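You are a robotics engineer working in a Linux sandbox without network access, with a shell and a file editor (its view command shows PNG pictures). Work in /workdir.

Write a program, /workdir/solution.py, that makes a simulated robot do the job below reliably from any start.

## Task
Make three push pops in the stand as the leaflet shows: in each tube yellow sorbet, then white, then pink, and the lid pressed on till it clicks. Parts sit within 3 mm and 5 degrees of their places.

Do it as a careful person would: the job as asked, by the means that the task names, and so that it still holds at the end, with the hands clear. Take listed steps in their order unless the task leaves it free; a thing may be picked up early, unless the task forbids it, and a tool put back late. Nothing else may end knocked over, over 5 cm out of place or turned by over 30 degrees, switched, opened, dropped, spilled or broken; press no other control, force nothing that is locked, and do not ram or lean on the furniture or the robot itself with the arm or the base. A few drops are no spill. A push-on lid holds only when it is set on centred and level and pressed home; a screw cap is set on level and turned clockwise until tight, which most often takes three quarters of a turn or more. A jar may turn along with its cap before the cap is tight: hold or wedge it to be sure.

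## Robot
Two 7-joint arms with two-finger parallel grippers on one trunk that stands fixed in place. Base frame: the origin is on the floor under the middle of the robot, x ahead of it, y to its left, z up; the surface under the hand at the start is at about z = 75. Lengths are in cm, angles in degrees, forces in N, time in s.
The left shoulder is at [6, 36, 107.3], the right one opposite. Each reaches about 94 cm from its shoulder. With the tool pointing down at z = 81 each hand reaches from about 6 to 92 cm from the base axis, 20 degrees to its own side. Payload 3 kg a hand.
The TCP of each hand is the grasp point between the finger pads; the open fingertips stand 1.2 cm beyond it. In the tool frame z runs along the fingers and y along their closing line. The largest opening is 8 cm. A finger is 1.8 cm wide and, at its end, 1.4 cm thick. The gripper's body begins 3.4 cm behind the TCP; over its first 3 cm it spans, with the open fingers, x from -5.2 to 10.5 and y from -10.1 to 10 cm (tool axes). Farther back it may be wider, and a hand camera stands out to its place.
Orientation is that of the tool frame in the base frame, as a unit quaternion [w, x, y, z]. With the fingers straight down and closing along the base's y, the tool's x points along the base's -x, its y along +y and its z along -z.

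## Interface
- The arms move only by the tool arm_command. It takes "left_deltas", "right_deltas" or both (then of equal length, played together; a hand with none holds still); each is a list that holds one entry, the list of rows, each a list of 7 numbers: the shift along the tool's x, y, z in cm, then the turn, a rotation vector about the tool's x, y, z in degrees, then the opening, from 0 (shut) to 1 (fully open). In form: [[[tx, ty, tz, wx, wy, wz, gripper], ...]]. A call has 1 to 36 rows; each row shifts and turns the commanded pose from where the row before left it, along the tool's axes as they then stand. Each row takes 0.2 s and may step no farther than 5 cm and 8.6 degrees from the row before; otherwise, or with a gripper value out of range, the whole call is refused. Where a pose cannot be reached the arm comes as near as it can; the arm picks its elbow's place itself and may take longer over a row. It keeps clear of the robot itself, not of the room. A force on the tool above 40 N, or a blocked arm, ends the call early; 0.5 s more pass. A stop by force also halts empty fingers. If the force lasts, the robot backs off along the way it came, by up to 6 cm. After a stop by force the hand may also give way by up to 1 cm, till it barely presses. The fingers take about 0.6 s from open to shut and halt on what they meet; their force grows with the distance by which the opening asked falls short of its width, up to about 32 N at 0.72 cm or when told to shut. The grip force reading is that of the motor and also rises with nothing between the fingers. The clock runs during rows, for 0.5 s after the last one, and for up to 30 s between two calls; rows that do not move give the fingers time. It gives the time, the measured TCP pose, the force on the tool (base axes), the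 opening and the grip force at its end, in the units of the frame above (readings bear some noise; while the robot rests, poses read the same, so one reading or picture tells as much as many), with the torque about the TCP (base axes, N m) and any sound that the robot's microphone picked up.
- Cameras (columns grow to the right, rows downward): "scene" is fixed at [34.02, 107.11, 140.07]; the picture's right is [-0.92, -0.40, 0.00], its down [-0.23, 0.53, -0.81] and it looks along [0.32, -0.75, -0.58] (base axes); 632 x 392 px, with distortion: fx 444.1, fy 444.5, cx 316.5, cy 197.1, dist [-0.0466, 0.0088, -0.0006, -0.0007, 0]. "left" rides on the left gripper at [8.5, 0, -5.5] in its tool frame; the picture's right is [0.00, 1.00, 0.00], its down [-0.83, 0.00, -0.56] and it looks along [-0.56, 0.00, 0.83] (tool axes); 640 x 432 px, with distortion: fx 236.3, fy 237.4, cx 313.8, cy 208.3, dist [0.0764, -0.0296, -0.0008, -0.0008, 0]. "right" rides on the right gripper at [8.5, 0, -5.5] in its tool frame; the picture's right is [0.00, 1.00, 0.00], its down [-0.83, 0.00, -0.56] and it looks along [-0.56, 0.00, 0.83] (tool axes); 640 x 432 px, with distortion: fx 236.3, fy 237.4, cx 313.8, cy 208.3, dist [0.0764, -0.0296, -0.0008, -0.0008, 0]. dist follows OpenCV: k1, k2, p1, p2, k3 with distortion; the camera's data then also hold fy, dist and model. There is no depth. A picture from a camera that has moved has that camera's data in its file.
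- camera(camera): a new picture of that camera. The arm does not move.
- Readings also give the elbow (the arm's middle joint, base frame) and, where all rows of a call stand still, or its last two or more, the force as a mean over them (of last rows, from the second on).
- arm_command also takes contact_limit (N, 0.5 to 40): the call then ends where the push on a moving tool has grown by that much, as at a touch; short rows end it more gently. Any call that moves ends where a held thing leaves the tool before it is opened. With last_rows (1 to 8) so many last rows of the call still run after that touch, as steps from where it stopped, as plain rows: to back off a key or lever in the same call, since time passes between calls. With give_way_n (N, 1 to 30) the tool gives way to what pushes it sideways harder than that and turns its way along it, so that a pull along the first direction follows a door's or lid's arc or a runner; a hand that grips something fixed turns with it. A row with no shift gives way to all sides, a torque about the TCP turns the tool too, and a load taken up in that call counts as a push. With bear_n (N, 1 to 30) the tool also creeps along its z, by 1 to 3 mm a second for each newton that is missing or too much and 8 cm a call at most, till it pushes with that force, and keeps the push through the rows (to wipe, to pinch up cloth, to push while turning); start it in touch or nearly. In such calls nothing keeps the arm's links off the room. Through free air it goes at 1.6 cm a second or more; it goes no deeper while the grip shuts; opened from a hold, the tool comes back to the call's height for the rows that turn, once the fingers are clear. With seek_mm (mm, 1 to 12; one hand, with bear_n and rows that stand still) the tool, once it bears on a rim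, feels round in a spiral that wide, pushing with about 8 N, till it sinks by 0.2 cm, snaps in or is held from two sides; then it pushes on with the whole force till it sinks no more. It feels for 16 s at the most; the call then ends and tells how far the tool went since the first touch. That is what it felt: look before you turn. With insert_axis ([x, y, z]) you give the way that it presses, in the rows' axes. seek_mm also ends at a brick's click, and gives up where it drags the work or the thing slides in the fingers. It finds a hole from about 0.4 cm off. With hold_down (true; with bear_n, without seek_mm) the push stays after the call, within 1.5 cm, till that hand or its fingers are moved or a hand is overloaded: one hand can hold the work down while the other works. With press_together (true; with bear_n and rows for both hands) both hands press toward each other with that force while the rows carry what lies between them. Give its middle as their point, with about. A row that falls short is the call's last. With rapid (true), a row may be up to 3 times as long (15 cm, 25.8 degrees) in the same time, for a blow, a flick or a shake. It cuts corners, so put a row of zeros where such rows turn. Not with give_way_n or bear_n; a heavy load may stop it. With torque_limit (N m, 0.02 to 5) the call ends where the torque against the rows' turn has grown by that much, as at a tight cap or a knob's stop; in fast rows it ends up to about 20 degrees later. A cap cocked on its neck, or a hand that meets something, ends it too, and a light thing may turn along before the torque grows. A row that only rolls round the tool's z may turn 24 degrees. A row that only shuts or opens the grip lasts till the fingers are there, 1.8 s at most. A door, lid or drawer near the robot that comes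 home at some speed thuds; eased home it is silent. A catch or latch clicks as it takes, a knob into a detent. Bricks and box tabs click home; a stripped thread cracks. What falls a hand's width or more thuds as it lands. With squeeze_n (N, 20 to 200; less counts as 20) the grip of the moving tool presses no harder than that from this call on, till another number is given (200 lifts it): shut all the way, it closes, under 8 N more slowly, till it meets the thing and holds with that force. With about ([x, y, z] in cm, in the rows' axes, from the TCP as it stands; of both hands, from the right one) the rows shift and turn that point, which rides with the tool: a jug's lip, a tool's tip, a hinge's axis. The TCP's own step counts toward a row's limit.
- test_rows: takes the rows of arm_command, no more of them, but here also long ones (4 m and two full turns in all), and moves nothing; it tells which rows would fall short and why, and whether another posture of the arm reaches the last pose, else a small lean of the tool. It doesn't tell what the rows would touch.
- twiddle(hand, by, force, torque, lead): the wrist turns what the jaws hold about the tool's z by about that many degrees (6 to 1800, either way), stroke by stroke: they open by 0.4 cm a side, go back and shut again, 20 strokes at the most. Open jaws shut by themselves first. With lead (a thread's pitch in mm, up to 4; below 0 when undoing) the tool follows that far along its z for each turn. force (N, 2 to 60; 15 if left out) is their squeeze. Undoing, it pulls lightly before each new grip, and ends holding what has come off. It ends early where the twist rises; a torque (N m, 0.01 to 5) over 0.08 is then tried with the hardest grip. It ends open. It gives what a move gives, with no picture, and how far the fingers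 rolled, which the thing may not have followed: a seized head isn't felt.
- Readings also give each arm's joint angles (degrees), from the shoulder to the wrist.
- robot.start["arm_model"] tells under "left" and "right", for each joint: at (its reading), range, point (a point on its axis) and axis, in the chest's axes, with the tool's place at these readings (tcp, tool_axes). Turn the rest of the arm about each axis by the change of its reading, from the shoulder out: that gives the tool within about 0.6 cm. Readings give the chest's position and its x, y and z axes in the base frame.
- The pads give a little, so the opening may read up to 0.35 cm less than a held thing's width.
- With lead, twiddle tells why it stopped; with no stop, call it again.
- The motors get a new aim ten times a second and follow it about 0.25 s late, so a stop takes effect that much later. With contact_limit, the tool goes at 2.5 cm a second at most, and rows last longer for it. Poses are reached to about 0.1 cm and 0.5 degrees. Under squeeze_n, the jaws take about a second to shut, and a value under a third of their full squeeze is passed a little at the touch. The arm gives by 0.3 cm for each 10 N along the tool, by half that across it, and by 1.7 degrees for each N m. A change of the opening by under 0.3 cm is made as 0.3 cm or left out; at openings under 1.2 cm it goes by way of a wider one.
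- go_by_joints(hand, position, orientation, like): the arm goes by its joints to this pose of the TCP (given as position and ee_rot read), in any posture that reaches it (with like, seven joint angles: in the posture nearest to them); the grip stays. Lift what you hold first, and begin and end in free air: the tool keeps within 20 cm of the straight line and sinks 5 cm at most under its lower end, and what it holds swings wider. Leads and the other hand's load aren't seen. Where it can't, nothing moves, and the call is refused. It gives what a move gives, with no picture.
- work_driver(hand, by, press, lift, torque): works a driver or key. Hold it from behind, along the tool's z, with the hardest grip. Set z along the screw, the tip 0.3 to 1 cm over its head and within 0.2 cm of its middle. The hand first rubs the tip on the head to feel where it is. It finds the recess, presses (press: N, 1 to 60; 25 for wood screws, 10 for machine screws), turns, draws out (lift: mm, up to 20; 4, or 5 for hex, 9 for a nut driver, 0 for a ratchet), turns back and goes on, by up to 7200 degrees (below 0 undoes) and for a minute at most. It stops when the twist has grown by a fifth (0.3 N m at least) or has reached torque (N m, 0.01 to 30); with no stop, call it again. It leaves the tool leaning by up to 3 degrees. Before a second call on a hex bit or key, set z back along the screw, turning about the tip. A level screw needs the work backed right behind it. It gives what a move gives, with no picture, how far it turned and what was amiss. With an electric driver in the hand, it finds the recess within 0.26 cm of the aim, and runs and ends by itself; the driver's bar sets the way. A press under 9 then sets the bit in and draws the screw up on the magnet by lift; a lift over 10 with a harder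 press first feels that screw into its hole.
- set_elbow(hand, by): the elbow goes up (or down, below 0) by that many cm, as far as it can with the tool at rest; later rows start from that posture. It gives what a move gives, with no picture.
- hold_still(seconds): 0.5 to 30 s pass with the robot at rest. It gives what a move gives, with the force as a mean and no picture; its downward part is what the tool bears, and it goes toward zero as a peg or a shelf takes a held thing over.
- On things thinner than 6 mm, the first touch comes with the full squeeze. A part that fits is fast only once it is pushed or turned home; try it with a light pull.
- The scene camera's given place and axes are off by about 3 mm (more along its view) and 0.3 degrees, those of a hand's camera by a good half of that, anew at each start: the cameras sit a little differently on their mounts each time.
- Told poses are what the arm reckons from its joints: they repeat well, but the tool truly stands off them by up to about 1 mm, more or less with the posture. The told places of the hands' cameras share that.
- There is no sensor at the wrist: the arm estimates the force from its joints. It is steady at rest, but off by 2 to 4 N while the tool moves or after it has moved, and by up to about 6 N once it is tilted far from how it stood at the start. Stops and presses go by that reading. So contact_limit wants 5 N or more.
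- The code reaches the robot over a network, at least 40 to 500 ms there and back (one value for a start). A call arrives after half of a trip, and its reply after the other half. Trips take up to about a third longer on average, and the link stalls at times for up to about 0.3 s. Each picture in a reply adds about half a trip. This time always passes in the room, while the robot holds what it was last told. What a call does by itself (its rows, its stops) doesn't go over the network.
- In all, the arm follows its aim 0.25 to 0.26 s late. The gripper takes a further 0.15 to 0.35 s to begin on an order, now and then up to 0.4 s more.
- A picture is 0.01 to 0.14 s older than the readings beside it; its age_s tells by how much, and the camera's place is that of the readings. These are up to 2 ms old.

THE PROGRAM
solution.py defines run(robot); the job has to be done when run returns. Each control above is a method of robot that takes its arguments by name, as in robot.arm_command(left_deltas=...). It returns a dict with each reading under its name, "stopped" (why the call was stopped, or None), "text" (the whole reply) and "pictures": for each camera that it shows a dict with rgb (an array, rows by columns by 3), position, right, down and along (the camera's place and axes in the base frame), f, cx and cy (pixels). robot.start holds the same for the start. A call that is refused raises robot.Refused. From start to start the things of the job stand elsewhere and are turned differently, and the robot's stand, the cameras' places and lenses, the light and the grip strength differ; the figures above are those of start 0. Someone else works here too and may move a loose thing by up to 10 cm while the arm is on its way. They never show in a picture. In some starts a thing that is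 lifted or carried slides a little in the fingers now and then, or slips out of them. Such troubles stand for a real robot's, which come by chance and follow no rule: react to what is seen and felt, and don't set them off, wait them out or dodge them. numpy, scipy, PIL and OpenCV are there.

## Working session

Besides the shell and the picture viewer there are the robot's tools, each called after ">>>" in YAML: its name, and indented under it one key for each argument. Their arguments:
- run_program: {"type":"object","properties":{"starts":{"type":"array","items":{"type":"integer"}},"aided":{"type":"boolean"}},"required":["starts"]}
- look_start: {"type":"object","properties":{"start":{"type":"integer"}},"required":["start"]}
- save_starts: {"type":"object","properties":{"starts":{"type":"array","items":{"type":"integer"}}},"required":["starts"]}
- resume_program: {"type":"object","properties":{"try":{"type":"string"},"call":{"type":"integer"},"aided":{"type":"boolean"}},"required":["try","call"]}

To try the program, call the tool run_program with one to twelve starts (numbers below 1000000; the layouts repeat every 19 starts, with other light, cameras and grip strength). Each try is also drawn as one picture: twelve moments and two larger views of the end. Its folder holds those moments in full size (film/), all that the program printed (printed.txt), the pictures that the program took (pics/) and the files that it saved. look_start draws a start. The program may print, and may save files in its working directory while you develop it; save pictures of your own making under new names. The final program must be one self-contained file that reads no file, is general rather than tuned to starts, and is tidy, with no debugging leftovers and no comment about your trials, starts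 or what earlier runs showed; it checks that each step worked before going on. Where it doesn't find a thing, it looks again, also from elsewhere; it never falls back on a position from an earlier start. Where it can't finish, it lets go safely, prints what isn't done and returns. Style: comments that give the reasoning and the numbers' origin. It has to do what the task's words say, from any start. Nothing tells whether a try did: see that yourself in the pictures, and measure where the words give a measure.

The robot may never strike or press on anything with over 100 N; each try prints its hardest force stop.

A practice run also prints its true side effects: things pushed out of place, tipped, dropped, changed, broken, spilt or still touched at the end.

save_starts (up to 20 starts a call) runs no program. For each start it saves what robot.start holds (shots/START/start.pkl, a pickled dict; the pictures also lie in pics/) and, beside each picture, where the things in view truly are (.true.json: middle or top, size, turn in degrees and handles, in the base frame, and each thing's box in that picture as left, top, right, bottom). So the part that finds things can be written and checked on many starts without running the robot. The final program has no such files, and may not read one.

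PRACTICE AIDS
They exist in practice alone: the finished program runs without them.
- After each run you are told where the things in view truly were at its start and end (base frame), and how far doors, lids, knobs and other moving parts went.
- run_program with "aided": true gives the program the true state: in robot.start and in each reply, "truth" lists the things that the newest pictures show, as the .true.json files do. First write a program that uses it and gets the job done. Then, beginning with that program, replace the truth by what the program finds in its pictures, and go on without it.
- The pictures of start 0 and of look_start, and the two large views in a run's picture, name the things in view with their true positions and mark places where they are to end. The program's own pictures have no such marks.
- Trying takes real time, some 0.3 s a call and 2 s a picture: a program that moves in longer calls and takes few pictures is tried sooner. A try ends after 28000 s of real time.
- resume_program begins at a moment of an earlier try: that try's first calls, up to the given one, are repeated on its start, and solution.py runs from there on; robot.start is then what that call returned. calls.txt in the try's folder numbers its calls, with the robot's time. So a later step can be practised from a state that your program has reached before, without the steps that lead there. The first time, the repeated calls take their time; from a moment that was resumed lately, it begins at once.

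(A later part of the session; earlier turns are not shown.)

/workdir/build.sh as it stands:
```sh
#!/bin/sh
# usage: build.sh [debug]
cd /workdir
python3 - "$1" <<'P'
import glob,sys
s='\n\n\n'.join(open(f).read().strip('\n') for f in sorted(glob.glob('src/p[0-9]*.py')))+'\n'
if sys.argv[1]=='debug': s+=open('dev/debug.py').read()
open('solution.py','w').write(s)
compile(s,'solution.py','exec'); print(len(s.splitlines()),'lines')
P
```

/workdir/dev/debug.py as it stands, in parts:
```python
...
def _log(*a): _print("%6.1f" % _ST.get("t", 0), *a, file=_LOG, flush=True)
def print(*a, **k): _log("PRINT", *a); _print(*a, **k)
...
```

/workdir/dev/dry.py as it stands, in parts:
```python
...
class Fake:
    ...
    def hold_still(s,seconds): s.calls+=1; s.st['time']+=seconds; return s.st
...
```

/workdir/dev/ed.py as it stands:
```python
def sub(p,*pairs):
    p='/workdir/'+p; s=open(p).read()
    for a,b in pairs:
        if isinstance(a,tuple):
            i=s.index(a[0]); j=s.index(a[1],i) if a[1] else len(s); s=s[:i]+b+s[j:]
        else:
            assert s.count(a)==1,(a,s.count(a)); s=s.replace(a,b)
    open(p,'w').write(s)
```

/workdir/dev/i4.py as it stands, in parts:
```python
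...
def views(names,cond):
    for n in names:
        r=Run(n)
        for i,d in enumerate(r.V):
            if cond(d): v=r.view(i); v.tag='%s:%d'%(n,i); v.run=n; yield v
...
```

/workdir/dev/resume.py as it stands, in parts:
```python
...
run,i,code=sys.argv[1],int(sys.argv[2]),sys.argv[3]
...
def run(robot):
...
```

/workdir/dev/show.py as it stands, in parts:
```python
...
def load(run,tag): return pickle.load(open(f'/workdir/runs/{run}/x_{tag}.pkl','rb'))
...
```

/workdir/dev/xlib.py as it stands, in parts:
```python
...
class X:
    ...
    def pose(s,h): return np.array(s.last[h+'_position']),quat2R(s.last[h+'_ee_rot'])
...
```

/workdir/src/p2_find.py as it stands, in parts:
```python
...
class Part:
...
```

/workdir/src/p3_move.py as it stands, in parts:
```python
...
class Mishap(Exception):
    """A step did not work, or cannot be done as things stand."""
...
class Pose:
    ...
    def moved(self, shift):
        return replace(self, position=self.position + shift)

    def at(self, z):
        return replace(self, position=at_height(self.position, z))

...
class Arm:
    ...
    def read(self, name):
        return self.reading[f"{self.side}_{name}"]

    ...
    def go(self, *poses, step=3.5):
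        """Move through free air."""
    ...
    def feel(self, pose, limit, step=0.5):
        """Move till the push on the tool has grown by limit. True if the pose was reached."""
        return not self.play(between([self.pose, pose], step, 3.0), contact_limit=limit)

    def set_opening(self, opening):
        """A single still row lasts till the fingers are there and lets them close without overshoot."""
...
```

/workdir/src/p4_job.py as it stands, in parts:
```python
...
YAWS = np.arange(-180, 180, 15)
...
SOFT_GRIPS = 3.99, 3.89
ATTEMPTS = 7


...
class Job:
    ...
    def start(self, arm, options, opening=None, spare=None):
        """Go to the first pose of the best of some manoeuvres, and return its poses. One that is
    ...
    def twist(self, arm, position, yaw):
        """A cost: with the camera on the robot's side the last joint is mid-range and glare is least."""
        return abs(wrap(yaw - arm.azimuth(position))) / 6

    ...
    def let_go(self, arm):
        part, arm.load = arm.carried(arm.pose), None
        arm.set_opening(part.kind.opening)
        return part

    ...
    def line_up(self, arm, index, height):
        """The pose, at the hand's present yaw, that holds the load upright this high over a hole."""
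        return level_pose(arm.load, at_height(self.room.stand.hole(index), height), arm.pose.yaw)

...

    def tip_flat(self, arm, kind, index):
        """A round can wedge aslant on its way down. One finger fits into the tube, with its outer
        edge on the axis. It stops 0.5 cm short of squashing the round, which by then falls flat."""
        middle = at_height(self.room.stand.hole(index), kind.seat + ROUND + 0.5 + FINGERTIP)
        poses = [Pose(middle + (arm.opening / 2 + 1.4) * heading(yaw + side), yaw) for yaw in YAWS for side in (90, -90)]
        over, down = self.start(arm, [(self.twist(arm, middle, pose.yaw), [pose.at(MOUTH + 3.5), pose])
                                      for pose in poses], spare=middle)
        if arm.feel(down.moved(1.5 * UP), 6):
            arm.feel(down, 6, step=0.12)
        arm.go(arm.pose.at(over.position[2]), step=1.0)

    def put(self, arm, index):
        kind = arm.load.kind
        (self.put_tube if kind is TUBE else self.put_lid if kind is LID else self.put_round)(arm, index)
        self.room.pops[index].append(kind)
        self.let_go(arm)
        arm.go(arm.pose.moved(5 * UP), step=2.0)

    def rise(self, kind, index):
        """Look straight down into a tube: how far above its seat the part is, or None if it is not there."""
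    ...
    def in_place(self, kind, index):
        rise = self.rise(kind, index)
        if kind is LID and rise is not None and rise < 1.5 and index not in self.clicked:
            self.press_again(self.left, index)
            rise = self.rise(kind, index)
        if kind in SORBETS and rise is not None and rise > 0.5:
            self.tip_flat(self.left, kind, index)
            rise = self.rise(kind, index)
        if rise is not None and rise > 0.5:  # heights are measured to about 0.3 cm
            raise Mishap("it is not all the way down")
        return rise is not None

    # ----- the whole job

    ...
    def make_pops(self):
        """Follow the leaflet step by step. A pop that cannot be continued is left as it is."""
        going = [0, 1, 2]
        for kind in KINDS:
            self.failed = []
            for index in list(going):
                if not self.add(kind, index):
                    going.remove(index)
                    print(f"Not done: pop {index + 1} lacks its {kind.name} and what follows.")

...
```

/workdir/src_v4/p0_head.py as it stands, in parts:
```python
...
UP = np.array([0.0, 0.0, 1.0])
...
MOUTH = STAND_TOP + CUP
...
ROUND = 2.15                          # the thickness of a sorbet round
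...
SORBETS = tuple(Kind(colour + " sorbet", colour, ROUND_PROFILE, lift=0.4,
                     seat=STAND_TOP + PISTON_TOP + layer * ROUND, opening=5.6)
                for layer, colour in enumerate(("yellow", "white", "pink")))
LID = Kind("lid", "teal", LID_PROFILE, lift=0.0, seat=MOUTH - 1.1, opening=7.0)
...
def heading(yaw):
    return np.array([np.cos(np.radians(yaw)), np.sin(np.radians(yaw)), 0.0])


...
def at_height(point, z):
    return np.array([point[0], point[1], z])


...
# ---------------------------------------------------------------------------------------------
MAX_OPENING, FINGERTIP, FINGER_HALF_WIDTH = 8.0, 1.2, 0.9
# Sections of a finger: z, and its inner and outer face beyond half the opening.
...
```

>>> resume_program:
  try: "027_start71"
  call: 192
  aided: true

```text
start 71: the program ran to its end; ended at 321 s after 27 calls; force stops 0; side effects: none; picture: runs/031_start71/film.png
truly, at the start (base frame, cm): push pop stand middle [52.4, 32.3, 78.9], turned 25.0 degrees; push pop tube middle [55.5, 68.5, 78.0], turned -86.0 degrees; passion fruit sorbet round middle [47.6, 4.9, 76.5], turned -82.0 degrees; coconut sorbet round middle [54.6, 5.9, 76.5], turned -82.0 degrees; raspberry sorbet round middle [61.5, 6.9, 76.5], turned -82.0 degrees; push pop tube middle [56.0, 61.3, 78.0], turned -86.0 degrees; passion fruit sorbet round middle [48.6, -2.0, 76.5], turned -82.0 degrees; coconut sorbet round middle [55.5, -1.0, 76.5], turned -82.0 degrees; raspberry sorbet round middle [62.5, 0.0, 76.5], turned -82.0 degrees; push pop tube middle [56.4, 54.1, 78.0], turned -86.0 degrees; passion fruit sorbet round middle [49.6, -8.9, 76.5], turned -82.0 degrees; coconut sorbet round middle [56.5, -8.0, 76.5], turned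 -82.0 degrees; raspberry sorbet round middle [63.5, -7.0, 76.5], turned -82.0 degrees; push pop lid middle [70.2, 45.6, 75.7], turned -91.0 degrees; push pop lid middle [75.7, 34.9, 75.7], turned -132.0 degrees; push pop lid middle [75.2, 24.3, 75.7], turned 120.0 degrees
truly, at the end (base frame, cm): push pop stand middle [52.4, 32.3, 78.9], turned 25.0 degrees; push pop tube middle [59.1, 35.3, 83.1], turned -159.0 degrees; passion fruit sorbet round middle [45.4, 28.9, 84.4], turned -114.0 degrees; coconut sorbet round middle [54.6, 5.9, 76.5], turned -82.0 degrees; raspberry sorbet round middle [61.5, 6.9, 76.5], turned -82.0 degrees; push pop tube middle [52.4, 32.2, 83.1], turned -158.0 degrees; passion fruit sorbet round middle [48.6, -2.0, 76.5], turned -82.0 degrees; coconut sorbet round middle [55.5, -1.0, 76.5], turned -82.0 degrees; raspberry sorbet round middle [62.5, 0.0, 76.5], turned -82.0 degrees; push pop tube middle [45.5, 29.1, 83.1], turned -158.0 degrees; passion fruit sorbet round middle [49.6, -8.9, 76.5], turned -82.0 degrees; coconut sorbet round middle [56.5, -8.0, 76.5], turned -82.0 degrees; raspberry sorbet round middle [63.5, -7.0, 76.5], turned -82.0 degrees; push pop lid middle [70.2, 45.6, 75.7], turned -91.0 degrees; push pop lid middle [75.7, 34.9, 75.7], turned -132.0 degrees; push pop lid middle [75.2, 24.3, 75.7], turned 120.0 degrees
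```

```bash
cd /workdir; cat runs/031_start71/log.txt | cut -c1-220
```

```text
 289.6   play feel<run 10 [46.03, 33.48, 89.07] F [-0.4, 2.2, -1.0] w 5.56 0.1  
 292.2   play feel<run 16 [46.04, 33.48, 88.33] F [-0.7, 3.1, 0.2] w 5.56 0.0 stopped in row 9 (left hand): the force on the tool changed  
 295.8 LOOK 0 rise<run [51.59 28.52 98.14] yaw -5 lean 0 off [-0.01 -0.06 -0.06] j 24 -8 -14 142 -3 46 7
 295.8    seated yellow sorbet 1.29 err [ 0.13 -0.08 -0.92] tilt 26
 301.6   play feel<run 10 [45.96, 33.45, 89.05] F [-0.6, 1.0, 1.1] w 5.56 0.1  
 304.2   play feel<run 16 [45.97, 33.46, 88.33] F [-0.8, 1.3, 1.9] w 5.56 0.0 stopped in row 9 (left hand): the force on the tool changed  
 307.7 LOOK 1 rise<run [51.63 28.55 98.13] yaw -5 lean -0 off [ 0.03 -0.04 -0.07] j 22 -7 -13 141 -2 46 6
 307.7    seated yellow sorbet 1.32 err [ 0.13 -0.08 -0.92] tilt 26
 313.5   play feel<run 10 [45.97, 33.4, 89.02] F [-1.1, 1.6, 1.4] w 5.56 0.1  
 316.1   play feel<run 16 [46.07, 33.41, 88.3] F [-0.9, 1.9, 0.6] w 5.56 0.1 stopped in row 9 (left hand): the force on the tool changed  
 319.5 LOOK 2 rise<run [51.61 28.59 98.16] yaw -5 lean -0 off [ 0.01  0.   -0.04] j 21 -8 -12 142 -2 46 6
 319.5    seated yellow sorbet -0.06 err [ 0.23  0.22 -0.03] tilt 0
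```

```bash
cd /workdir/dev; cat > /tmp/exp1.txt <<'E'
hole = room.stand.hole(0)
    for k in range(2):
        middle = at_height(hole, SORBETS[0].seat + ROUND + 0.5 + FINGERTIP)
        poses = [(abs(off), Pose(middle + (arm.opening / 2 + 1.4) * heading(25 + off), 25 + off + side)) for off in (-115,) for side in (90, -90)]
        over, down = job.start(arm, [(c / 5 + job.twist(arm, middle, pose.yaw), [pose.at(MOUTH + 3.5), pose]) for c, pose in poses], spare=middle)
        if arm.feel(down.moved(1.9 * UP), 6):
            arm.feel(down, 14, step=0.12)
        arm.go(arm.pose.at(over.position[2]), step=1.0)
        r = job.rise(SORBETS[0], 0)
        if r < 0.5: break
E
python3 resume.py 027_start71 39 "$(cat /tmp/exp1.txt)"
```

```text
1672 lines
[['191', '282.9', 's', 'arm_command'], ['192', '284.1', 's', 'hold_still'], ['193', '284.3', 's', 'camera']]
```

>>> resume_program:
  try: "027_start71"
  call: 192
  aided: true

```text
start 71: the program ran to its end; ended at 299 s after 9 calls; force stops 0; side effects: none; picture: runs/032_start71/film.png
truly, at the start (base frame, cm): push pop stand middle [52.4, 32.3, 78.9], turned 25.0 degrees; push pop tube middle [55.5, 68.5, 78.0], turned -86.0 degrees; passion fruit sorbet round middle [47.6, 4.9, 76.5], turned -82.0 degrees; coconut sorbet round middle [54.6, 5.9, 76.5], turned -82.0 degrees; raspberry sorbet round middle [61.5, 6.9, 76.5], turned -82.0 degrees; push pop tube middle [56.0, 61.3, 78.0], turned -86.0 degrees; passion fruit sorbet round middle [48.6, -2.0, 76.5], turned -82.0 degrees; coconut sorbet round middle [55.5, -1.0, 76.5], turned -82.0 degrees; raspberry sorbet round middle [62.5, 0.0, 76.5], turned -82.0 degrees; push pop tube middle [56.4, 54.1, 78.0], turned -86.0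 degrees; passion fruit sorbet round middle [49.6, -8.9, 76.5], turned -82.0 degrees; coconut sorbet round middle [56.5, -8.0, 76.5], turned -82.0 degrees; raspberry sorbet round middle [63.5, -7.0, 76.5], turned -82.0 degrees; push pop lid middle [70.2, 45.6, 75.7], turned -91.0 degrees; push pop lid middle [75.7, 34.9, 75.7], turned -132.0 degrees; push pop lid middle [75.2, 24.3, 75.7], turned 120.0 degrees
truly, at the end (base frame, cm): push pop stand middle [52.4, 32.3, 78.9], turned 25.0 degrees; push pop tube middle [59.1, 35.3, 83.1], turned -159.0 degrees; passion fruit sorbet round middle [45.4, 29.2, 84.4], turned -115.0 degrees; coconut sorbet round middle [54.6, 5.9, 76.5], turned -82.0 degrees; raspberry sorbet round middle [61.5, 6.9, 76.5], turned -82.0 degrees; push pop tube middle [52.4, 32.2, 83.1], turned -158.0 degrees; passion fruit sorbet round middle [48.6, -2.0, 76.5], turned -82.0 degrees; coconut sorbet round middle [55.5, -1.0, 76.5], turned -82.0 degrees; raspberry sorbet round middle [62.5, 0.0, 76.5], turned -82.0 degrees; push pop tube middle [45.5, 29.1, 83.1], turned -157.0 degrees; passion fruit sorbet round middle [49.6, -8.9, 76.5], turned -82.0 degrees; coconut sorbet round middle [56.5, -8.0, 76.5], turned -82.0 degrees; raspberry sorbet round middle [63.5, -7.0, 76.5], turned -82.0 degrees; push pop lid middle [70.2, 45.6, 75.7], turned -91.0 degrees; push pop lid middle [75.7, 34.9, 75.7], turned -132.0 degrees; push pop lid middle [75.2, 24.3, 75.7], turned 120.0 degrees
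```

```bash
cd /workdir; cat runs/032_start71/log.txt | cut -c1-220
```

```text
 289.7   play feel<run 10 [45.69, 24.99, 89.08] F [-0.7, 2.3, -0.7] w 5.56 0.1  
 293.6   play feel<run 16 [45.71, 25.0, 87.16] F [-0.9, 1.7, -0.4] w 5.56 0.0  
 297.2 LOOK 0 rise<run [51.69 29.16 98.21] yaw -0 lean -0 off [0.06 0.04 0.01] j 23 -8 -14 142 -3 46 11
 297.2    seated yellow sorbet -0.12 err [ 0.23 -0.08 -0.03] tilt 0
```

```bash
cd /workdir/dev; cat > /tmp/exp1.txt <<'E'
hole = room.stand.hole(0)
    for k in range(1):
        middle = at_height(hole, SORBETS[0].seat + ROUND + 0.5 + FINGERTIP)
        poses = [(abs(off), Pose(middle + (arm.opening / 2 + 1.4) * heading(25 + off), 25 + off + side)) for off in (180,) for side in (90, -90)]
        over, down = job.start(arm, [(c / 5 + job.twist(arm, middle, pose.yaw), [pose.at(MOUTH + 3.5), pose]) for c, pose in poses], spare=middle)
        if arm.feel(down.moved(1.9 * UP), 6):
            for z in np.arange(1.0, -0.01, -0.1):
                arm.feel(down.moved(z * UP), 25, step=0.12); arm.reading = robot.hold_still(seconds=0.5); _log("   z", z, arm.read("position"), arm.read("ft_force"))
        arm.go(arm.pose.at(over.position[2]), step=1.0)
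        r = job.rise(SORBETS[0], 0)
        if r < 0.5: break
E
python3 resume.py 027_start71 39 "$(cat /tmp/exp1.txt)"
```

```text
1672 lines
[['191', '282.9', 's', 'arm_command'], ['192', '284.1', 's', 'hold_still'], ['193', '284.3', 's', 'camera']]
```

>>> resume_program:
  try: "027_start71"
  call: 192
  aided: true

```text
start 71: the program ran to its end; ended at 318 s after 30 calls; force stops 0; side effects: none; picture: runs/033_start71/film.png
truly, at the start (base frame, cm): push pop stand middle [52.4, 32.3, 78.9], turned 25.0 degrees; push pop tube middle [55.5, 68.5, 78.0], turned -86.0 degrees; passion fruit sorbet round middle [47.6, 4.9, 76.5], turned -82.0 degrees; coconut sorbet round middle [54.6, 5.9, 76.5], turned -82.0 degrees; raspberry sorbet round middle [61.5, 6.9, 76.5], turned -82.0 degrees; push pop tube middle [56.0, 61.3, 78.0], turned -86.0 degrees; passion fruit sorbet round middle [48.6, -2.0, 76.5], turned -82.0 degrees; coconut sorbet round middle [55.5, -1.0, 76.5], turned -82.0 degrees; raspberry sorbet round middle [62.5, 0.0, 76.5], turned -82.0 degrees; push pop tube middle [56.4, 54.1, 78.0], turned -86.0 degrees; passion fruit sorbet round middle [49.6, -8.9, 76.5], turned -82.0 degrees; coconut sorbet round middle [56.5, -8.0, 76.5], turned -82.0 degrees; raspberry sorbet round middle [63.5, -7.0, 76.5], turned -82.0 degrees; push pop lid middle [70.2, 45.6, 75.7], turned -91.0 degrees; push pop lid middle [75.7, 34.9, 75.7], turned -132.0 degrees; push pop lid middle [75.2, 24.3, 75.7], turned 120.0 degrees
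truly, at the end (base frame, cm): push pop stand middle [52.4, 32.3, 78.9], turned 25.0 degrees; push pop tube middle [59.1, 35.3, 83.1], turned -159.0 degrees; passion fruit sorbet round middle [45.6, 29.1, 84.4], turned -110.0 degrees; coconut sorbet round middle [54.6, 5.9, 76.5], turned -82.0 degrees; raspberry sorbet round middle [61.5, 6.9, 76.5], turned -82.0 degrees; push pop tube middle [52.4, 32.2, 83.1], turned -158.0 degrees; passion fruit sorbet round middle [48.6, -2.0, 76.5], turned -82.0 degrees; coconut sorbet round middle [55.5, -1.0, 76.5], turned -82.0 degrees; raspberry sorbet round middle [62.5, 0.0, 76.5], turned -82.0 degrees; push pop tube middle [45.5, 29.1, 83.1], turned -157.0 degrees; passion fruit sorbet round middle [49.6, -8.9, 76.5], turned -82.0 degrees; coconut sorbet round middle [56.5, -8.0, 76.5], turned -82.0 degrees; raspberry sorbet round middle [63.5, -7.0, 76.5], turned -82.0 degrees; push pop lid middle [70.2, 45.6, 75.7], turned -91.0 degrees; push pop lid middle [75.7, 34.9, 75.7], turned -132.0 degrees; push pop lid middle [75.2, 24.3, 75.7], turned 120.0 degrees
```

```bash
cd /workdir; grep -v "play feel" runs/033_start71/log.txt | cut -c1-220
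```

```text
 290.6    z 1.0 [41.88, 27.41, 88.21] [-0.8, 1.2, -0.1]
 292.7    z 0.9 [41.9, 27.4, 88.13] [-0.6, 0.8, -0.5]
 294.8    z 0.8 [41.87, 27.44, 88.04] [-0.2, 0.8, -0.2]
 296.9    z 0.7000000000000001 [41.87, 27.4, 87.94] [-0.4, 1.4, -0.5]
 299.0    z 0.6000000000000001 [41.88, 27.41, 87.88] [-0.4, 1.0, 0.2]
 301.1    z 0.5000000000000001 [41.9, 27.4, 87.75] [-0.9, 0.9, -0.6]
 303.2    z 0.40000000000000013 [41.91, 27.39, 87.63] [-0.7, 1.0, -0.9]
 305.3    z 0.30000000000000016 [41.9, 27.39, 87.52] [-1.0, 1.2, -1.0]
 307.4    z 0.20000000000000018 [41.89, 27.4, 87.44] [-0.8, 1.1, -0.9]
 309.5    z 0.1000000000000002 [41.91, 27.41, 87.33] [-0.6, 1.1, -0.5]
 311.6    z 2.220446049250313e-16 [41.9, 27.41, 87.22] [-0.3, 0.9, -0.7]
 316.4 LOOK 0 rise<run [48.17 23.7  98.32] yaw -65 lean -0 off [0.01 0.02 0.12] j 34 -12 -17 146 -5 46 -45
 316.4    seated yellow sorbet 0.0 err [ 0.03  0.02 -0.03] tilt 0
```

```bash
cd /workdir/dev; cp -r ../src ../src_v5; python3 - <<'P'
from ed import sub
sub('src/p4_job.py',
(('    def tip_flat(self, arm, kind, index):','    def put(self, arm, index):'),
'''    def tip_flat(self, arm, kind, index, side, limit):
        """A round can wedge aslant on its way down. One finger fits into the tube, with its outer
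        edge on the axis. It stops 0.5 cm short of squashing the round, which by then falls flat."""
        middle = at_height(self.room.stand.hole(index), kind.seat + ROUND + 0.5 + FINGERTIP)
        options = []
        for off in YAWS:
            way = self.room.stand.yaw + side + off
            for yaw in (way - 90, way + 90):
                down = Pose(middle + (arm.opening / 2 + FINGER_THICKNESS) * heading(way), yaw)
                options.append((abs(off) + self.twist(arm, middle, yaw), [down.at(MOUTH + 3.5), down]))
        over, down = self.start(arm, options, spare=middle)
        arm.feel(down.moved(1.9 * UP), 6)
        arm.feel(down, limit, step=0.08)
        arm.go(arm.pose.at(over.position[2]), step=1.0)

'''),
('''        if kind in SORBETS and rise is not None and rise > 0.5:
            self.tip_flat(self.left, kind, index)
            rise = self.rise(kind, index)
        if rise is not None and rise > 0.5:  # heights are measured to about 0.3 cm
''','''        # How easily a round tips depends on where the finger meets it. Only the last push could dent it.
        for side, limit in ((45, 6), (225, 6), (135, 6), (315, 6), (45, 14)):
            if kind in SORBETS and rise is not None and rise > SEATED:
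                self.tip_flat(self.left, kind, index, side, limit)
                rise = self.rise(kind, index)
        if rise is not None and rise > SEATED:
'''),
('ATTEMPTS = 7\n','SEATED = 0.5                          # a part this near its seat is home: heights are measured to 0.3 cm\nATTEMPTS = 7\n'))
sub('src/p0_head.py',('MAX_OPENING, FINGERTIP, FINGER_HALF_WIDTH = 8.0, 1.2, 0.9','MAX_OPENING, FINGERTIP, FINGER_HALF_WIDTH, FINGER_THICKNESS = 8.0, 1.2, 0.9, 1.4'))
P
grep -n "def tip_flat" -A22 ../src/p4_job.py; python3 resume.py 027_start71 39 'print(job.in_place(SORBETS[0], 0))'; grep -n "put_lid" ../runs/027_start70/log.txt | cut -c1-200
```

```text
380:    def tip_flat(self, arm, kind, index, side, limit):
381-        """A round can wedge aslant on its way down. One finger fits into the tube, with its outer
382-        edge on the axis. It stops 0.5 cm short of squashing the round, which by then falls flat."""
383-        middle = at_height(self.room.stand.hole(index), kind.seat + ROUND + 0.5 + FINGERTIP)
384-        options = []
385-        for off in YAWS:
386-            way = self.room.stand.yaw + side + off
387-            for yaw in (way - 90, way + 90):
388-                down = Pose(middle + (arm.opening / 2 + FINGER_THICKNESS) * heading(way), yaw)
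389-                options.append((abs(off) + self.twist(arm, middle, yaw), [down.at(MOUTH + 3.5), down]))
390-        over, down = self.start(arm, options, spare=middle)
391-        arm.feel(down.moved(1.9 * UP), 6)
392-        arm.feel(down, limit, step=0.08)
393-        arm.go(arm.pose.at(over.position[2]), step=1.0)
394-
395-    def put(self, arm, index):
396-        kind = arm.load.kind
397-        (self.put_tube if kind is TUBE else self.put_lid if kind is LID else self.put_round)(arm, index)
398-        self.room.pops[index].append(kind)
399-        self.let_go(arm)
400-        arm.go(arm.pose.moved(5 * UP), step=2.0)
401-
402-    def rise(self, kind, index):
1679 lines
[['191', '282.9', 's', 'arm_command'], ['192', '284.1', 's', 'hold_still'], ['193', '284.3', 's', 'camera']]
342: 661.4   play go<come_to_mouth<put_lid 1 [51.7, 26.31, 92.03] F [-0.1, 0.7, 0.7] w 5.24 41.8  
343: 667.1   play feel<press<put_lid 29 [51.83, 26.31, 90.56] F [-4.2, -1.4, 2.4] w 5.24 41.9 stopped in row 24 (left hand): the force on the tool changed snap
344: 668.1   play go<press<put_lid 1 [51.78, 26.35, 90.57] F [-2.4, -2.3, -0.1] w 5.24 41.7  
364: 702.9   play go<come_to_mouth<put_lid 1 [59.19, 25.9, 92.22] F [-1.3, 0.3, 1.0] w 5.2 42.6  
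365: 708.3   play feel<press<put_lid 29 [59.28, 25.95, 90.86] F [-2.5, 0.1, 3.9] w 5.2 41.5 stopped in row 23 (left hand): the force on the tool changed snap
366: 709.4   play go<press<put_lid 1 [59.24, 25.87, 90.9] F [1.5, 0.7, 1.5] w 5.2 41.6  
386: 743.3   play go<come_to_mouth<put_lid 1 [66.6, 25.4, 91.94] F [-2.5, 1.2, 1.6] w 5.28 42.1  
387: 749.2   play feel<press<put_lid 29 [66.75, 25.4, 90.55] F [1.6, -0.4, 2.7] w 5.28 41.2 stopped in row 25 (left hand): the force on the tool changed snap
388: 750.3   play go<press<put_lid 1 [66.66, 25.39, 90.55] F [0.0, -0.4, -0.3] w 5.28 41.5  
```

>>> resume_program:
  try: "027_start71"
  call: 192
  aided: true

```text
start 71: the program ran to its end; ended at 315 s after 22 calls; force stops 0; side effects: none; picture: runs/034_start71/film.png
truly, at the start (base frame, cm): push pop stand middle [52.4, 32.3, 78.9], turned 25.0 degrees; push pop tube middle [55.5, 68.5, 78.0], turned -86.0 degrees; passion fruit sorbet round middle [47.6, 4.9, 76.5], turned -82.0 degrees; coconut sorbet round middle [54.6, 5.9, 76.5], turned -82.0 degrees; raspberry sorbet round middle [61.5, 6.9, 76.5], turned -82.0 degrees; push pop tube middle [56.0, 61.3, 78.0], turned -86.0 degrees; passion fruit sorbet round middle [48.6, -2.0, 76.5], turned -82.0 degrees; coconut sorbet round middle [55.5, -1.0, 76.5], turned -82.0 degrees; raspberry sorbet round middle [62.5, 0.0, 76.5], turned -82.0 degrees; push pop tube middle [56.4, 54.1, 78.0], turned -86.0 degrees; passion fruit sorbet round middle [49.6, -8.9, 76.5], turned -82.0 degrees; coconut sorbet round middle [56.5, -8.0, 76.5], turned -82.0 degrees; raspberry sorbet round middle [63.5, -7.0, 76.5], turned -82.0 degrees; push pop lid middle [70.2, 45.6, 75.7], turned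 -91.0 degrees; push pop lid middle [75.7, 34.9, 75.7], turned -132.0 degrees; push pop lid middle [75.2, 24.3, 75.7], turned 120.0 degrees
truly, at the end (base frame, cm): push pop stand middle [52.4, 32.3, 78.9], turned 25.0 degrees; push pop tube middle [59.1, 35.3, 83.1], turned -159.0 degrees; passion fruit sorbet round middle [45.4, 29.3, 84.4], turned -112.0 degrees; coconut sorbet round middle [54.6, 5.9, 76.5], turned -82.0 degrees; raspberry sorbet round middle [61.5, 6.9, 76.5], turned -82.0 degrees; push pop tube middle [52.4, 32.2, 83.1], turned -158.0 degrees; passion fruit sorbet round middle [48.6, -2.0, 76.5], turned -82.0 degrees; coconut sorbet round middle [55.5, -1.0, 76.5], turned -82.0 degrees; raspberry sorbet round middle [62.5, 0.0, 76.5], turned -82.0 degrees; push pop tube middle [45.5, 29.2, 83.1], turned -157.0 degrees; passion fruit sorbet round middle [49.6, -8.9, 76.5], turned -82.0 degrees; coconut sorbet round middle [56.5, -8.0, 76.5], turned -82.0 degrees; raspberry sorbet round middle [63.5, -7.0, 76.5], turned -82.0 degrees; push pop lid middle [70.2, 45.6, 75.7], turned -91.0 degrees; push pop lid middle [75.7, 34.9, 75.7], turned -132.0 degrees; push pop lid middle [75.2, 24.3, 75.7], turned 120.0 degrees
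True
```

```bash
cd /workdir; cat runs/034_start71/log.txt | cut -c1-220
```

```text
 285.2   play go<start<rise 1 [48.18, 23.69, 98.24] F [-0.1, 0.9, -1.1] w 5.56 0.0  
 285.2 LOOK 0 rise<in_place<run [48.17 23.69 98.24] yaw -65 lean -0 off [0.04 0.03 0.04] j 35 -12 -19 146 -6 46 -45
 285.2    seated yellow sorbet 1.46 err [ 0.13 -0.08 -0.92] tilt 26
 292.2   play feel<tip_flat<in_place 10 [46.02, 33.31, 88.99] F [-1.2, 1.3, 0.0] w 5.56 0.0  
 295.4   play feel<tip_flat<in_place 24 [46.06, 33.34, 88.33] F [-0.7, 1.5, 1.1] w 5.56 0.1 stopped in row 12 (left hand): the force on the tool changed 
 298.8 LOOK 1 rise<in_place<run [51.56 28.54 98.09] yaw -5 lean -0 off [-0.04 -0.06 -0.11] j 24 -8 -14 142 -3 46 7
 298.8    seated yellow sorbet 1.3 err [ 0.13 -0.08 -0.92] tilt 26
 304.5   play feel<tip_flat<in_place 10 [45.2, 24.95, 89.1] F [-1.6, -0.7, 0.4] w 5.56 0.0  
 310.2   play feel<tip_flat<in_place 24 [45.16, 24.91, 87.22] F [-0.7, 0.2, 0.2] w 5.56 0.0  
 313.8 LOOK 2 rise<in_place<run [51.55 28.61 98.25] yaw -5 lean -0 off [-0.05  0.03  0.05] j 22 -8 -13 142 -2 46 5
 313.8    seated yellow sorbet -0.18 err [ 0.23 -0.18 -0.03] tilt 0
 313.8 PRINT True
```

```bash
cd /workdir/dev; sed -n 336,350p ../runs/027_start70/log.txt | cut -c1-170; L=$(sed -n 336,342p ../runs/027_start70/log.txt | grep LOOK | tail -1 | awk '{print $3}'); echo $L
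python3 - $L <<'P'
import pickle,sys,os,subprocess,numpy as np
i=int(sys.argv[1]); d=pickle.load(open('/workdir/runs/027_start70/views.pkl','rb'))[i]
code=f'''arm.opening = 0.0
    arm.load = Part(LID, np.array({d['load'][1].tolist()}), np.array({d['load'][2].tolist()})); arm.grasp = Part(LID, np.array({d['grasp'][0].tolist()}), np.array({d['grasp'][1].tolist()}))
    arm.go(job.line_up(arm, 0, MOUTH + 0.3), step=0.5)
    arm.feel(job.line_up(arm, 0, LID.seat), 5, step=0.1)
    room.pops[0].append(LID); job.let_go(arm); arm.go(arm.pose.moved(5 * UP), step=2.0)
    print(job.in_place(LID, 0), job.clicked)'''
subprocess.run(['python3','resume.py','027_start70',str(i),code])
P
```

```text
 655.2 LOOK 99 sight_load<sight_stand<come_over [51.8  26.37 95.28] yaw -64 lean -0 off [0.07 0.03 0.09] j 40 -4 -29 142 -2 42 -50
 655.2    held lid [ 0.03 -0.02  1.5 ] ax 0.3 d [ 0.06 -0.02  0.02] s 0.95 err [-0.04 -0.02  0.13] tilt 0
 655.2    stand [59.13 25.84] -3.7 s 0.86 ('err', array([ 0.03, -0.06]))
 658.4 LOOK 100 sight_load<sight_stand<come_to_mouth [51.69 26.29 92.26] yaw -64 lean 0 off [ 0.01 -0.02 -0.04] j 40 0 -28 143 1 37 -53
 658.4    held lid [0.03 0.   1.49] ax 0.1 d [0.07 0.   0.02] s 0.94 err [-0.03  0.01  0.12] tilt 0
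 658.4    stand [59.21 25.85] -3.7 s 0.87 ('err', array([ 0.11, -0.05]))
 661.4   play go<come_to_mouth<put_lid 1 [51.7, 26.31, 92.03] F [-0.1, 0.7, 0.7] w 5.24 41.8  
 667.1   play feel<press<put_lid 29 [51.83, 26.31, 90.56] F [-4.2, -1.4, 2.4] w 5.24 41.9 stopped in row 24 (left hand): the force on the tool changed snap
 668.1   play go<press<put_lid 1 [51.78, 26.35, 90.57] F [-2.4, -2.3, -0.1] w 5.24 41.7  
 669.4   play set_opening<let_go<put 1 [51.68, 26.29, 90.56] F [-2.3, -0.6, 0.1] w 6.96 0.1  
 672.5 LOOK 101 rise<in_place<add [54.31 20.91 98.12] yaw -64 lean -0 off [-0.04 -0.03 -0.08] j 42 0 -24 133 0 47 -46
 672.5    seated lid 0.02 err [ 0.13 -0.07 -0.05] tilt 0
 672.5 === ADD lid 1
 679.1 LOOK 102 sight<take<fetch [62.37 36.71 83.68] yaw -75 lean 10 off [0.02 0.05 0.04] j 21 26 -22 124 35 34 -104
 679.1    sight lid [62.38 36.6  75.14] d [0.01 0.03 0.14] s 0.91 err [-0.02  0.    0.09] tilt 0
100
1679 lines
[['455', '658.4', 's', 'arm_command'], ['456', '659.8', 's', 'hold_still'], ['457', '660.1', 's', 'camera']]
```

>>> resume_program:
  try: "027_start70"
  call: 456
  aided: true

```text
start 70: the program ran to its end; ended at 691 s after 19 calls; force stops 0; side effects: none; picture: runs/035_start70/film.png
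truly, at the start (base frame, cm): push pop stand middle [59.1, 26.0, 78.9], turned -4.0 degrees; push pop tube middle [69.3, 61.3, 78.0], turned -88.0 degrees; passion fruit sorbet round middle [48.9, 9.8, 76.5], turned -89.0 degrees; coconut sorbet round middle [55.9, 9.9, 76.5], turned -89.0 degrees; raspberry sorbet round middle [62.8, 10.0, 76.5], turned -89.0 degrees; push pop tube middle [69.6, 54.1, 78.0], turned -88.0 degrees; passion fruit sorbet round middle [49.0, 2.8, 76.5], turned -89.0 degrees; coconut sorbet round middle [56.0, 2.9, 76.5], turned -89.0 degrees; raspberry sorbet round middle [63.0, 3.0, 76.5], turned -89.0 degrees; push pop tube middle [69.9, 46.9, 78.0], turned -88.0 degrees; passion fruit sorbet round middle [49.1, -4.2, 76.5], turned -89.0 degrees; coconut sorbet round middle [56.1, -4.1, 76.5], turned -89.0 degrees; raspberry sorbet round middle [63.1, -4.0, 76.5], turned -89.0 degrees; push pop lid middle [62.4, 36.6, 75.7], turned 1.0 degrees; push pop lid middle [45.3, 37.9, 75.7], turned 146.0 degrees; push pop lid middle [74.6, 11.2, 75.7], turned -125.0 degrees
truly, at the end (base frame, cm): push pop stand middle [59.1, 25.9, 78.9], turned -4.0 degrees; push pop tube middle [66.6, 25.4, 83.1], turned 172.0 degrees; passion fruit sorbet round middle [51.7, 26.4, 84.4], turned -147.0 degrees; coconut sorbet round middle [51.6, 26.3, 86.5], turned -151.0 degrees; raspberry sorbet round middle [51.6, 26.3, 88.7], turned -139.0 degrees; push pop tube middle [59.0, 26.0, 83.1], turned 156.0 degrees; passion fruit sorbet round middle [59.0, 26.1, 84.4], turned -136.0 degrees; coconut sorbet round middle [59.2, 26.0, 86.5], turned -153.0 degrees; raspberry sorbet round middle [59.2, 26.0, 88.7], turned -153.0 degrees; push pop tube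 middle [51.6, 26.4, 83.1], turned -172.0 degrees; passion fruit sorbet round middle [66.6, 25.6, 84.4], turned -139.0 degrees; coconut sorbet round middle [66.5, 25.3, 86.5], turned -140.0 degrees; raspberry sorbet round middle [66.6, 25.5, 88.7], turned -154.0 degrees; push pop lid middle [62.4, 36.6, 75.7], turned 1.0 degrees; push pop lid middle [51.6, 26.4, 89.8], turned 98.0 degrees; push pop lid middle [74.6, 11.2, 75.7], turned -125.0 degrees
True {0}
```

```bash
cd /workdir; cat runs/035_start70/log.txt | cut -c1-220
```

```text
 660.9   play go<run 1 [51.69, 26.3, 92.02] F [-1.1, -0.4, 0.7] w 5.24 41.7  
 664.7   play feel<run 14 [51.69, 26.33, 90.84] F [-2.0, -1.0, 1.7] w 5.24 42.4 stopped in row 14 (left hand): the force on the tool changed 
 666.0   play set_opening<let_go<run 1 [51.68, 26.33, 90.84] F [-2.1, -1.3, 1.3] w 6.96 0.0  
 669.0 LOOK 0 rise<in_place<run [54.31 20.88 98.19] yaw -64 lean 0 off [ 0.03 -0.04 -0.01] j 42 0 -25 133 0 48 -47
 669.0    seated lid 0.12 err [-0.05  0.02 -0.15] tilt 0
 672.6   play set_opening<press_again<in_place 1 [54.31, 20.89, 98.18] F [-2.8, 0.1, 0.4] w 0.0 30.8  
 683.6   play feel<press<press_again 42 [51.73, 26.28, 91.74] F [0.3, 0.7, 3.2] w 0.0 31.3 stopped in row 36 (left hand): the force on the tool changed snap
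 684.6   play go<press<press_again 1 [51.67, 26.35, 91.73] F [0.4, 0.3, 1.2] w 0.0 31.5  
 685.7   play go<press_again<in_place 1 [51.59, 26.4, 94.47] F [0.1, -1.2, 0.5] w 0.0 31.3  
 687.5   play set_opening<press_again<in_place 1 [51.54, 26.36, 94.47] F [-1.5, -0.8, 0.8] w 7.04 0.1  
 689.1 LOOK 1 rise<in_place<run [57.35 24.83 98.07] yaw -15 lean -0 off [-0.09  0.07 -0.13] j 36 3 -24 129 1 48 -3
 689.1    seated lid 0.13 err [ 0.05 -0.08 -0.05] tilt 0
 689.1 PRINT True {0}
```

```bash
cd /workdir/dev; for f in ../runs/025_*/log.txt ../runs/027_*/log.txt; do echo -n "$(grep -c 'press<put_lid.*snap' $f) "; done; echo; python3 - <<'P'
from ed import sub
sub('src/p3_move.py',
('''        """Move till the push on the tool has grown by limit. True if the pose was reached."""
''','''        """Move till the push on the tool has grown by limit. True if the pose was reached.
        The limit counts from the start of a call, so all rows have to fit into one."""
        step = max(step, np.linalg.norm(pose.position - self.pose.position) / self.MOST_ROWS)
'''))
sub('src/p4_job.py',
('''            raise Mishap("it is not all the way down")
''','''            raise Mishap("it is not all the way down")
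        if kind is LID and rise is not None and index not in self.clicked:
            raise Mishap("it has not clicked")  # a loose lid lies only 1 mm higher, too little to see
'''),
('''print(f"Not done: pop {index + 1} lacks its {kind.name} and what follows.")''','''print(f"Not done: pop {index + 1}, from its {kind.name} on.")'''))
P
cd ..; ./build.sh; awk 'length>110 {print FILENAME":"FNR": "length}' src/*.py | tr '\n' ' '; python3 -m pyflakes solution.py 2>&1 | head; python3 -m pycodestyle --max-line-length=120 solution.py 2>&1 | head
```

```text
3 3 3 3 3 3 2 3 3 3 3 3 2 3 3 2 3 3 3 3 
1590 lines
src/p2_find.py:26: 111 src/p2_find.py:103: 114 src/p2_find.py:223: 122 src/p2_find.py:224: 115 src/p2_find.py:253: 118 src/p2_find.py:317: 114 src/p3_move.py:44: 112 src/p3_move.py:103: 112 src/p3_move.py:106: 119 src/p3_move.py:114: 112 src/p3_move.py:147: 113 src/p3_move.py:226: 112 src/p3_move.py:249: 116 src/p3_move.py:252: 117 src/p3_move.py:260: 113 src/p3_move.py:266: 113 src/p3_move.py:287: 116 src/p3_move.py:314: 119 src/p4_job.py:39: 113 src/p4_job.py:43: 113 src/p4_job.py:106: 115 src/p4_job.py:117: 118 src/p4_job.py:152: 116 src/p4_job.py:184: 120 src/p4_job.py:282: 112 
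python3.13: No module named pyflakes
python3.13: No module named pycodestyle
```

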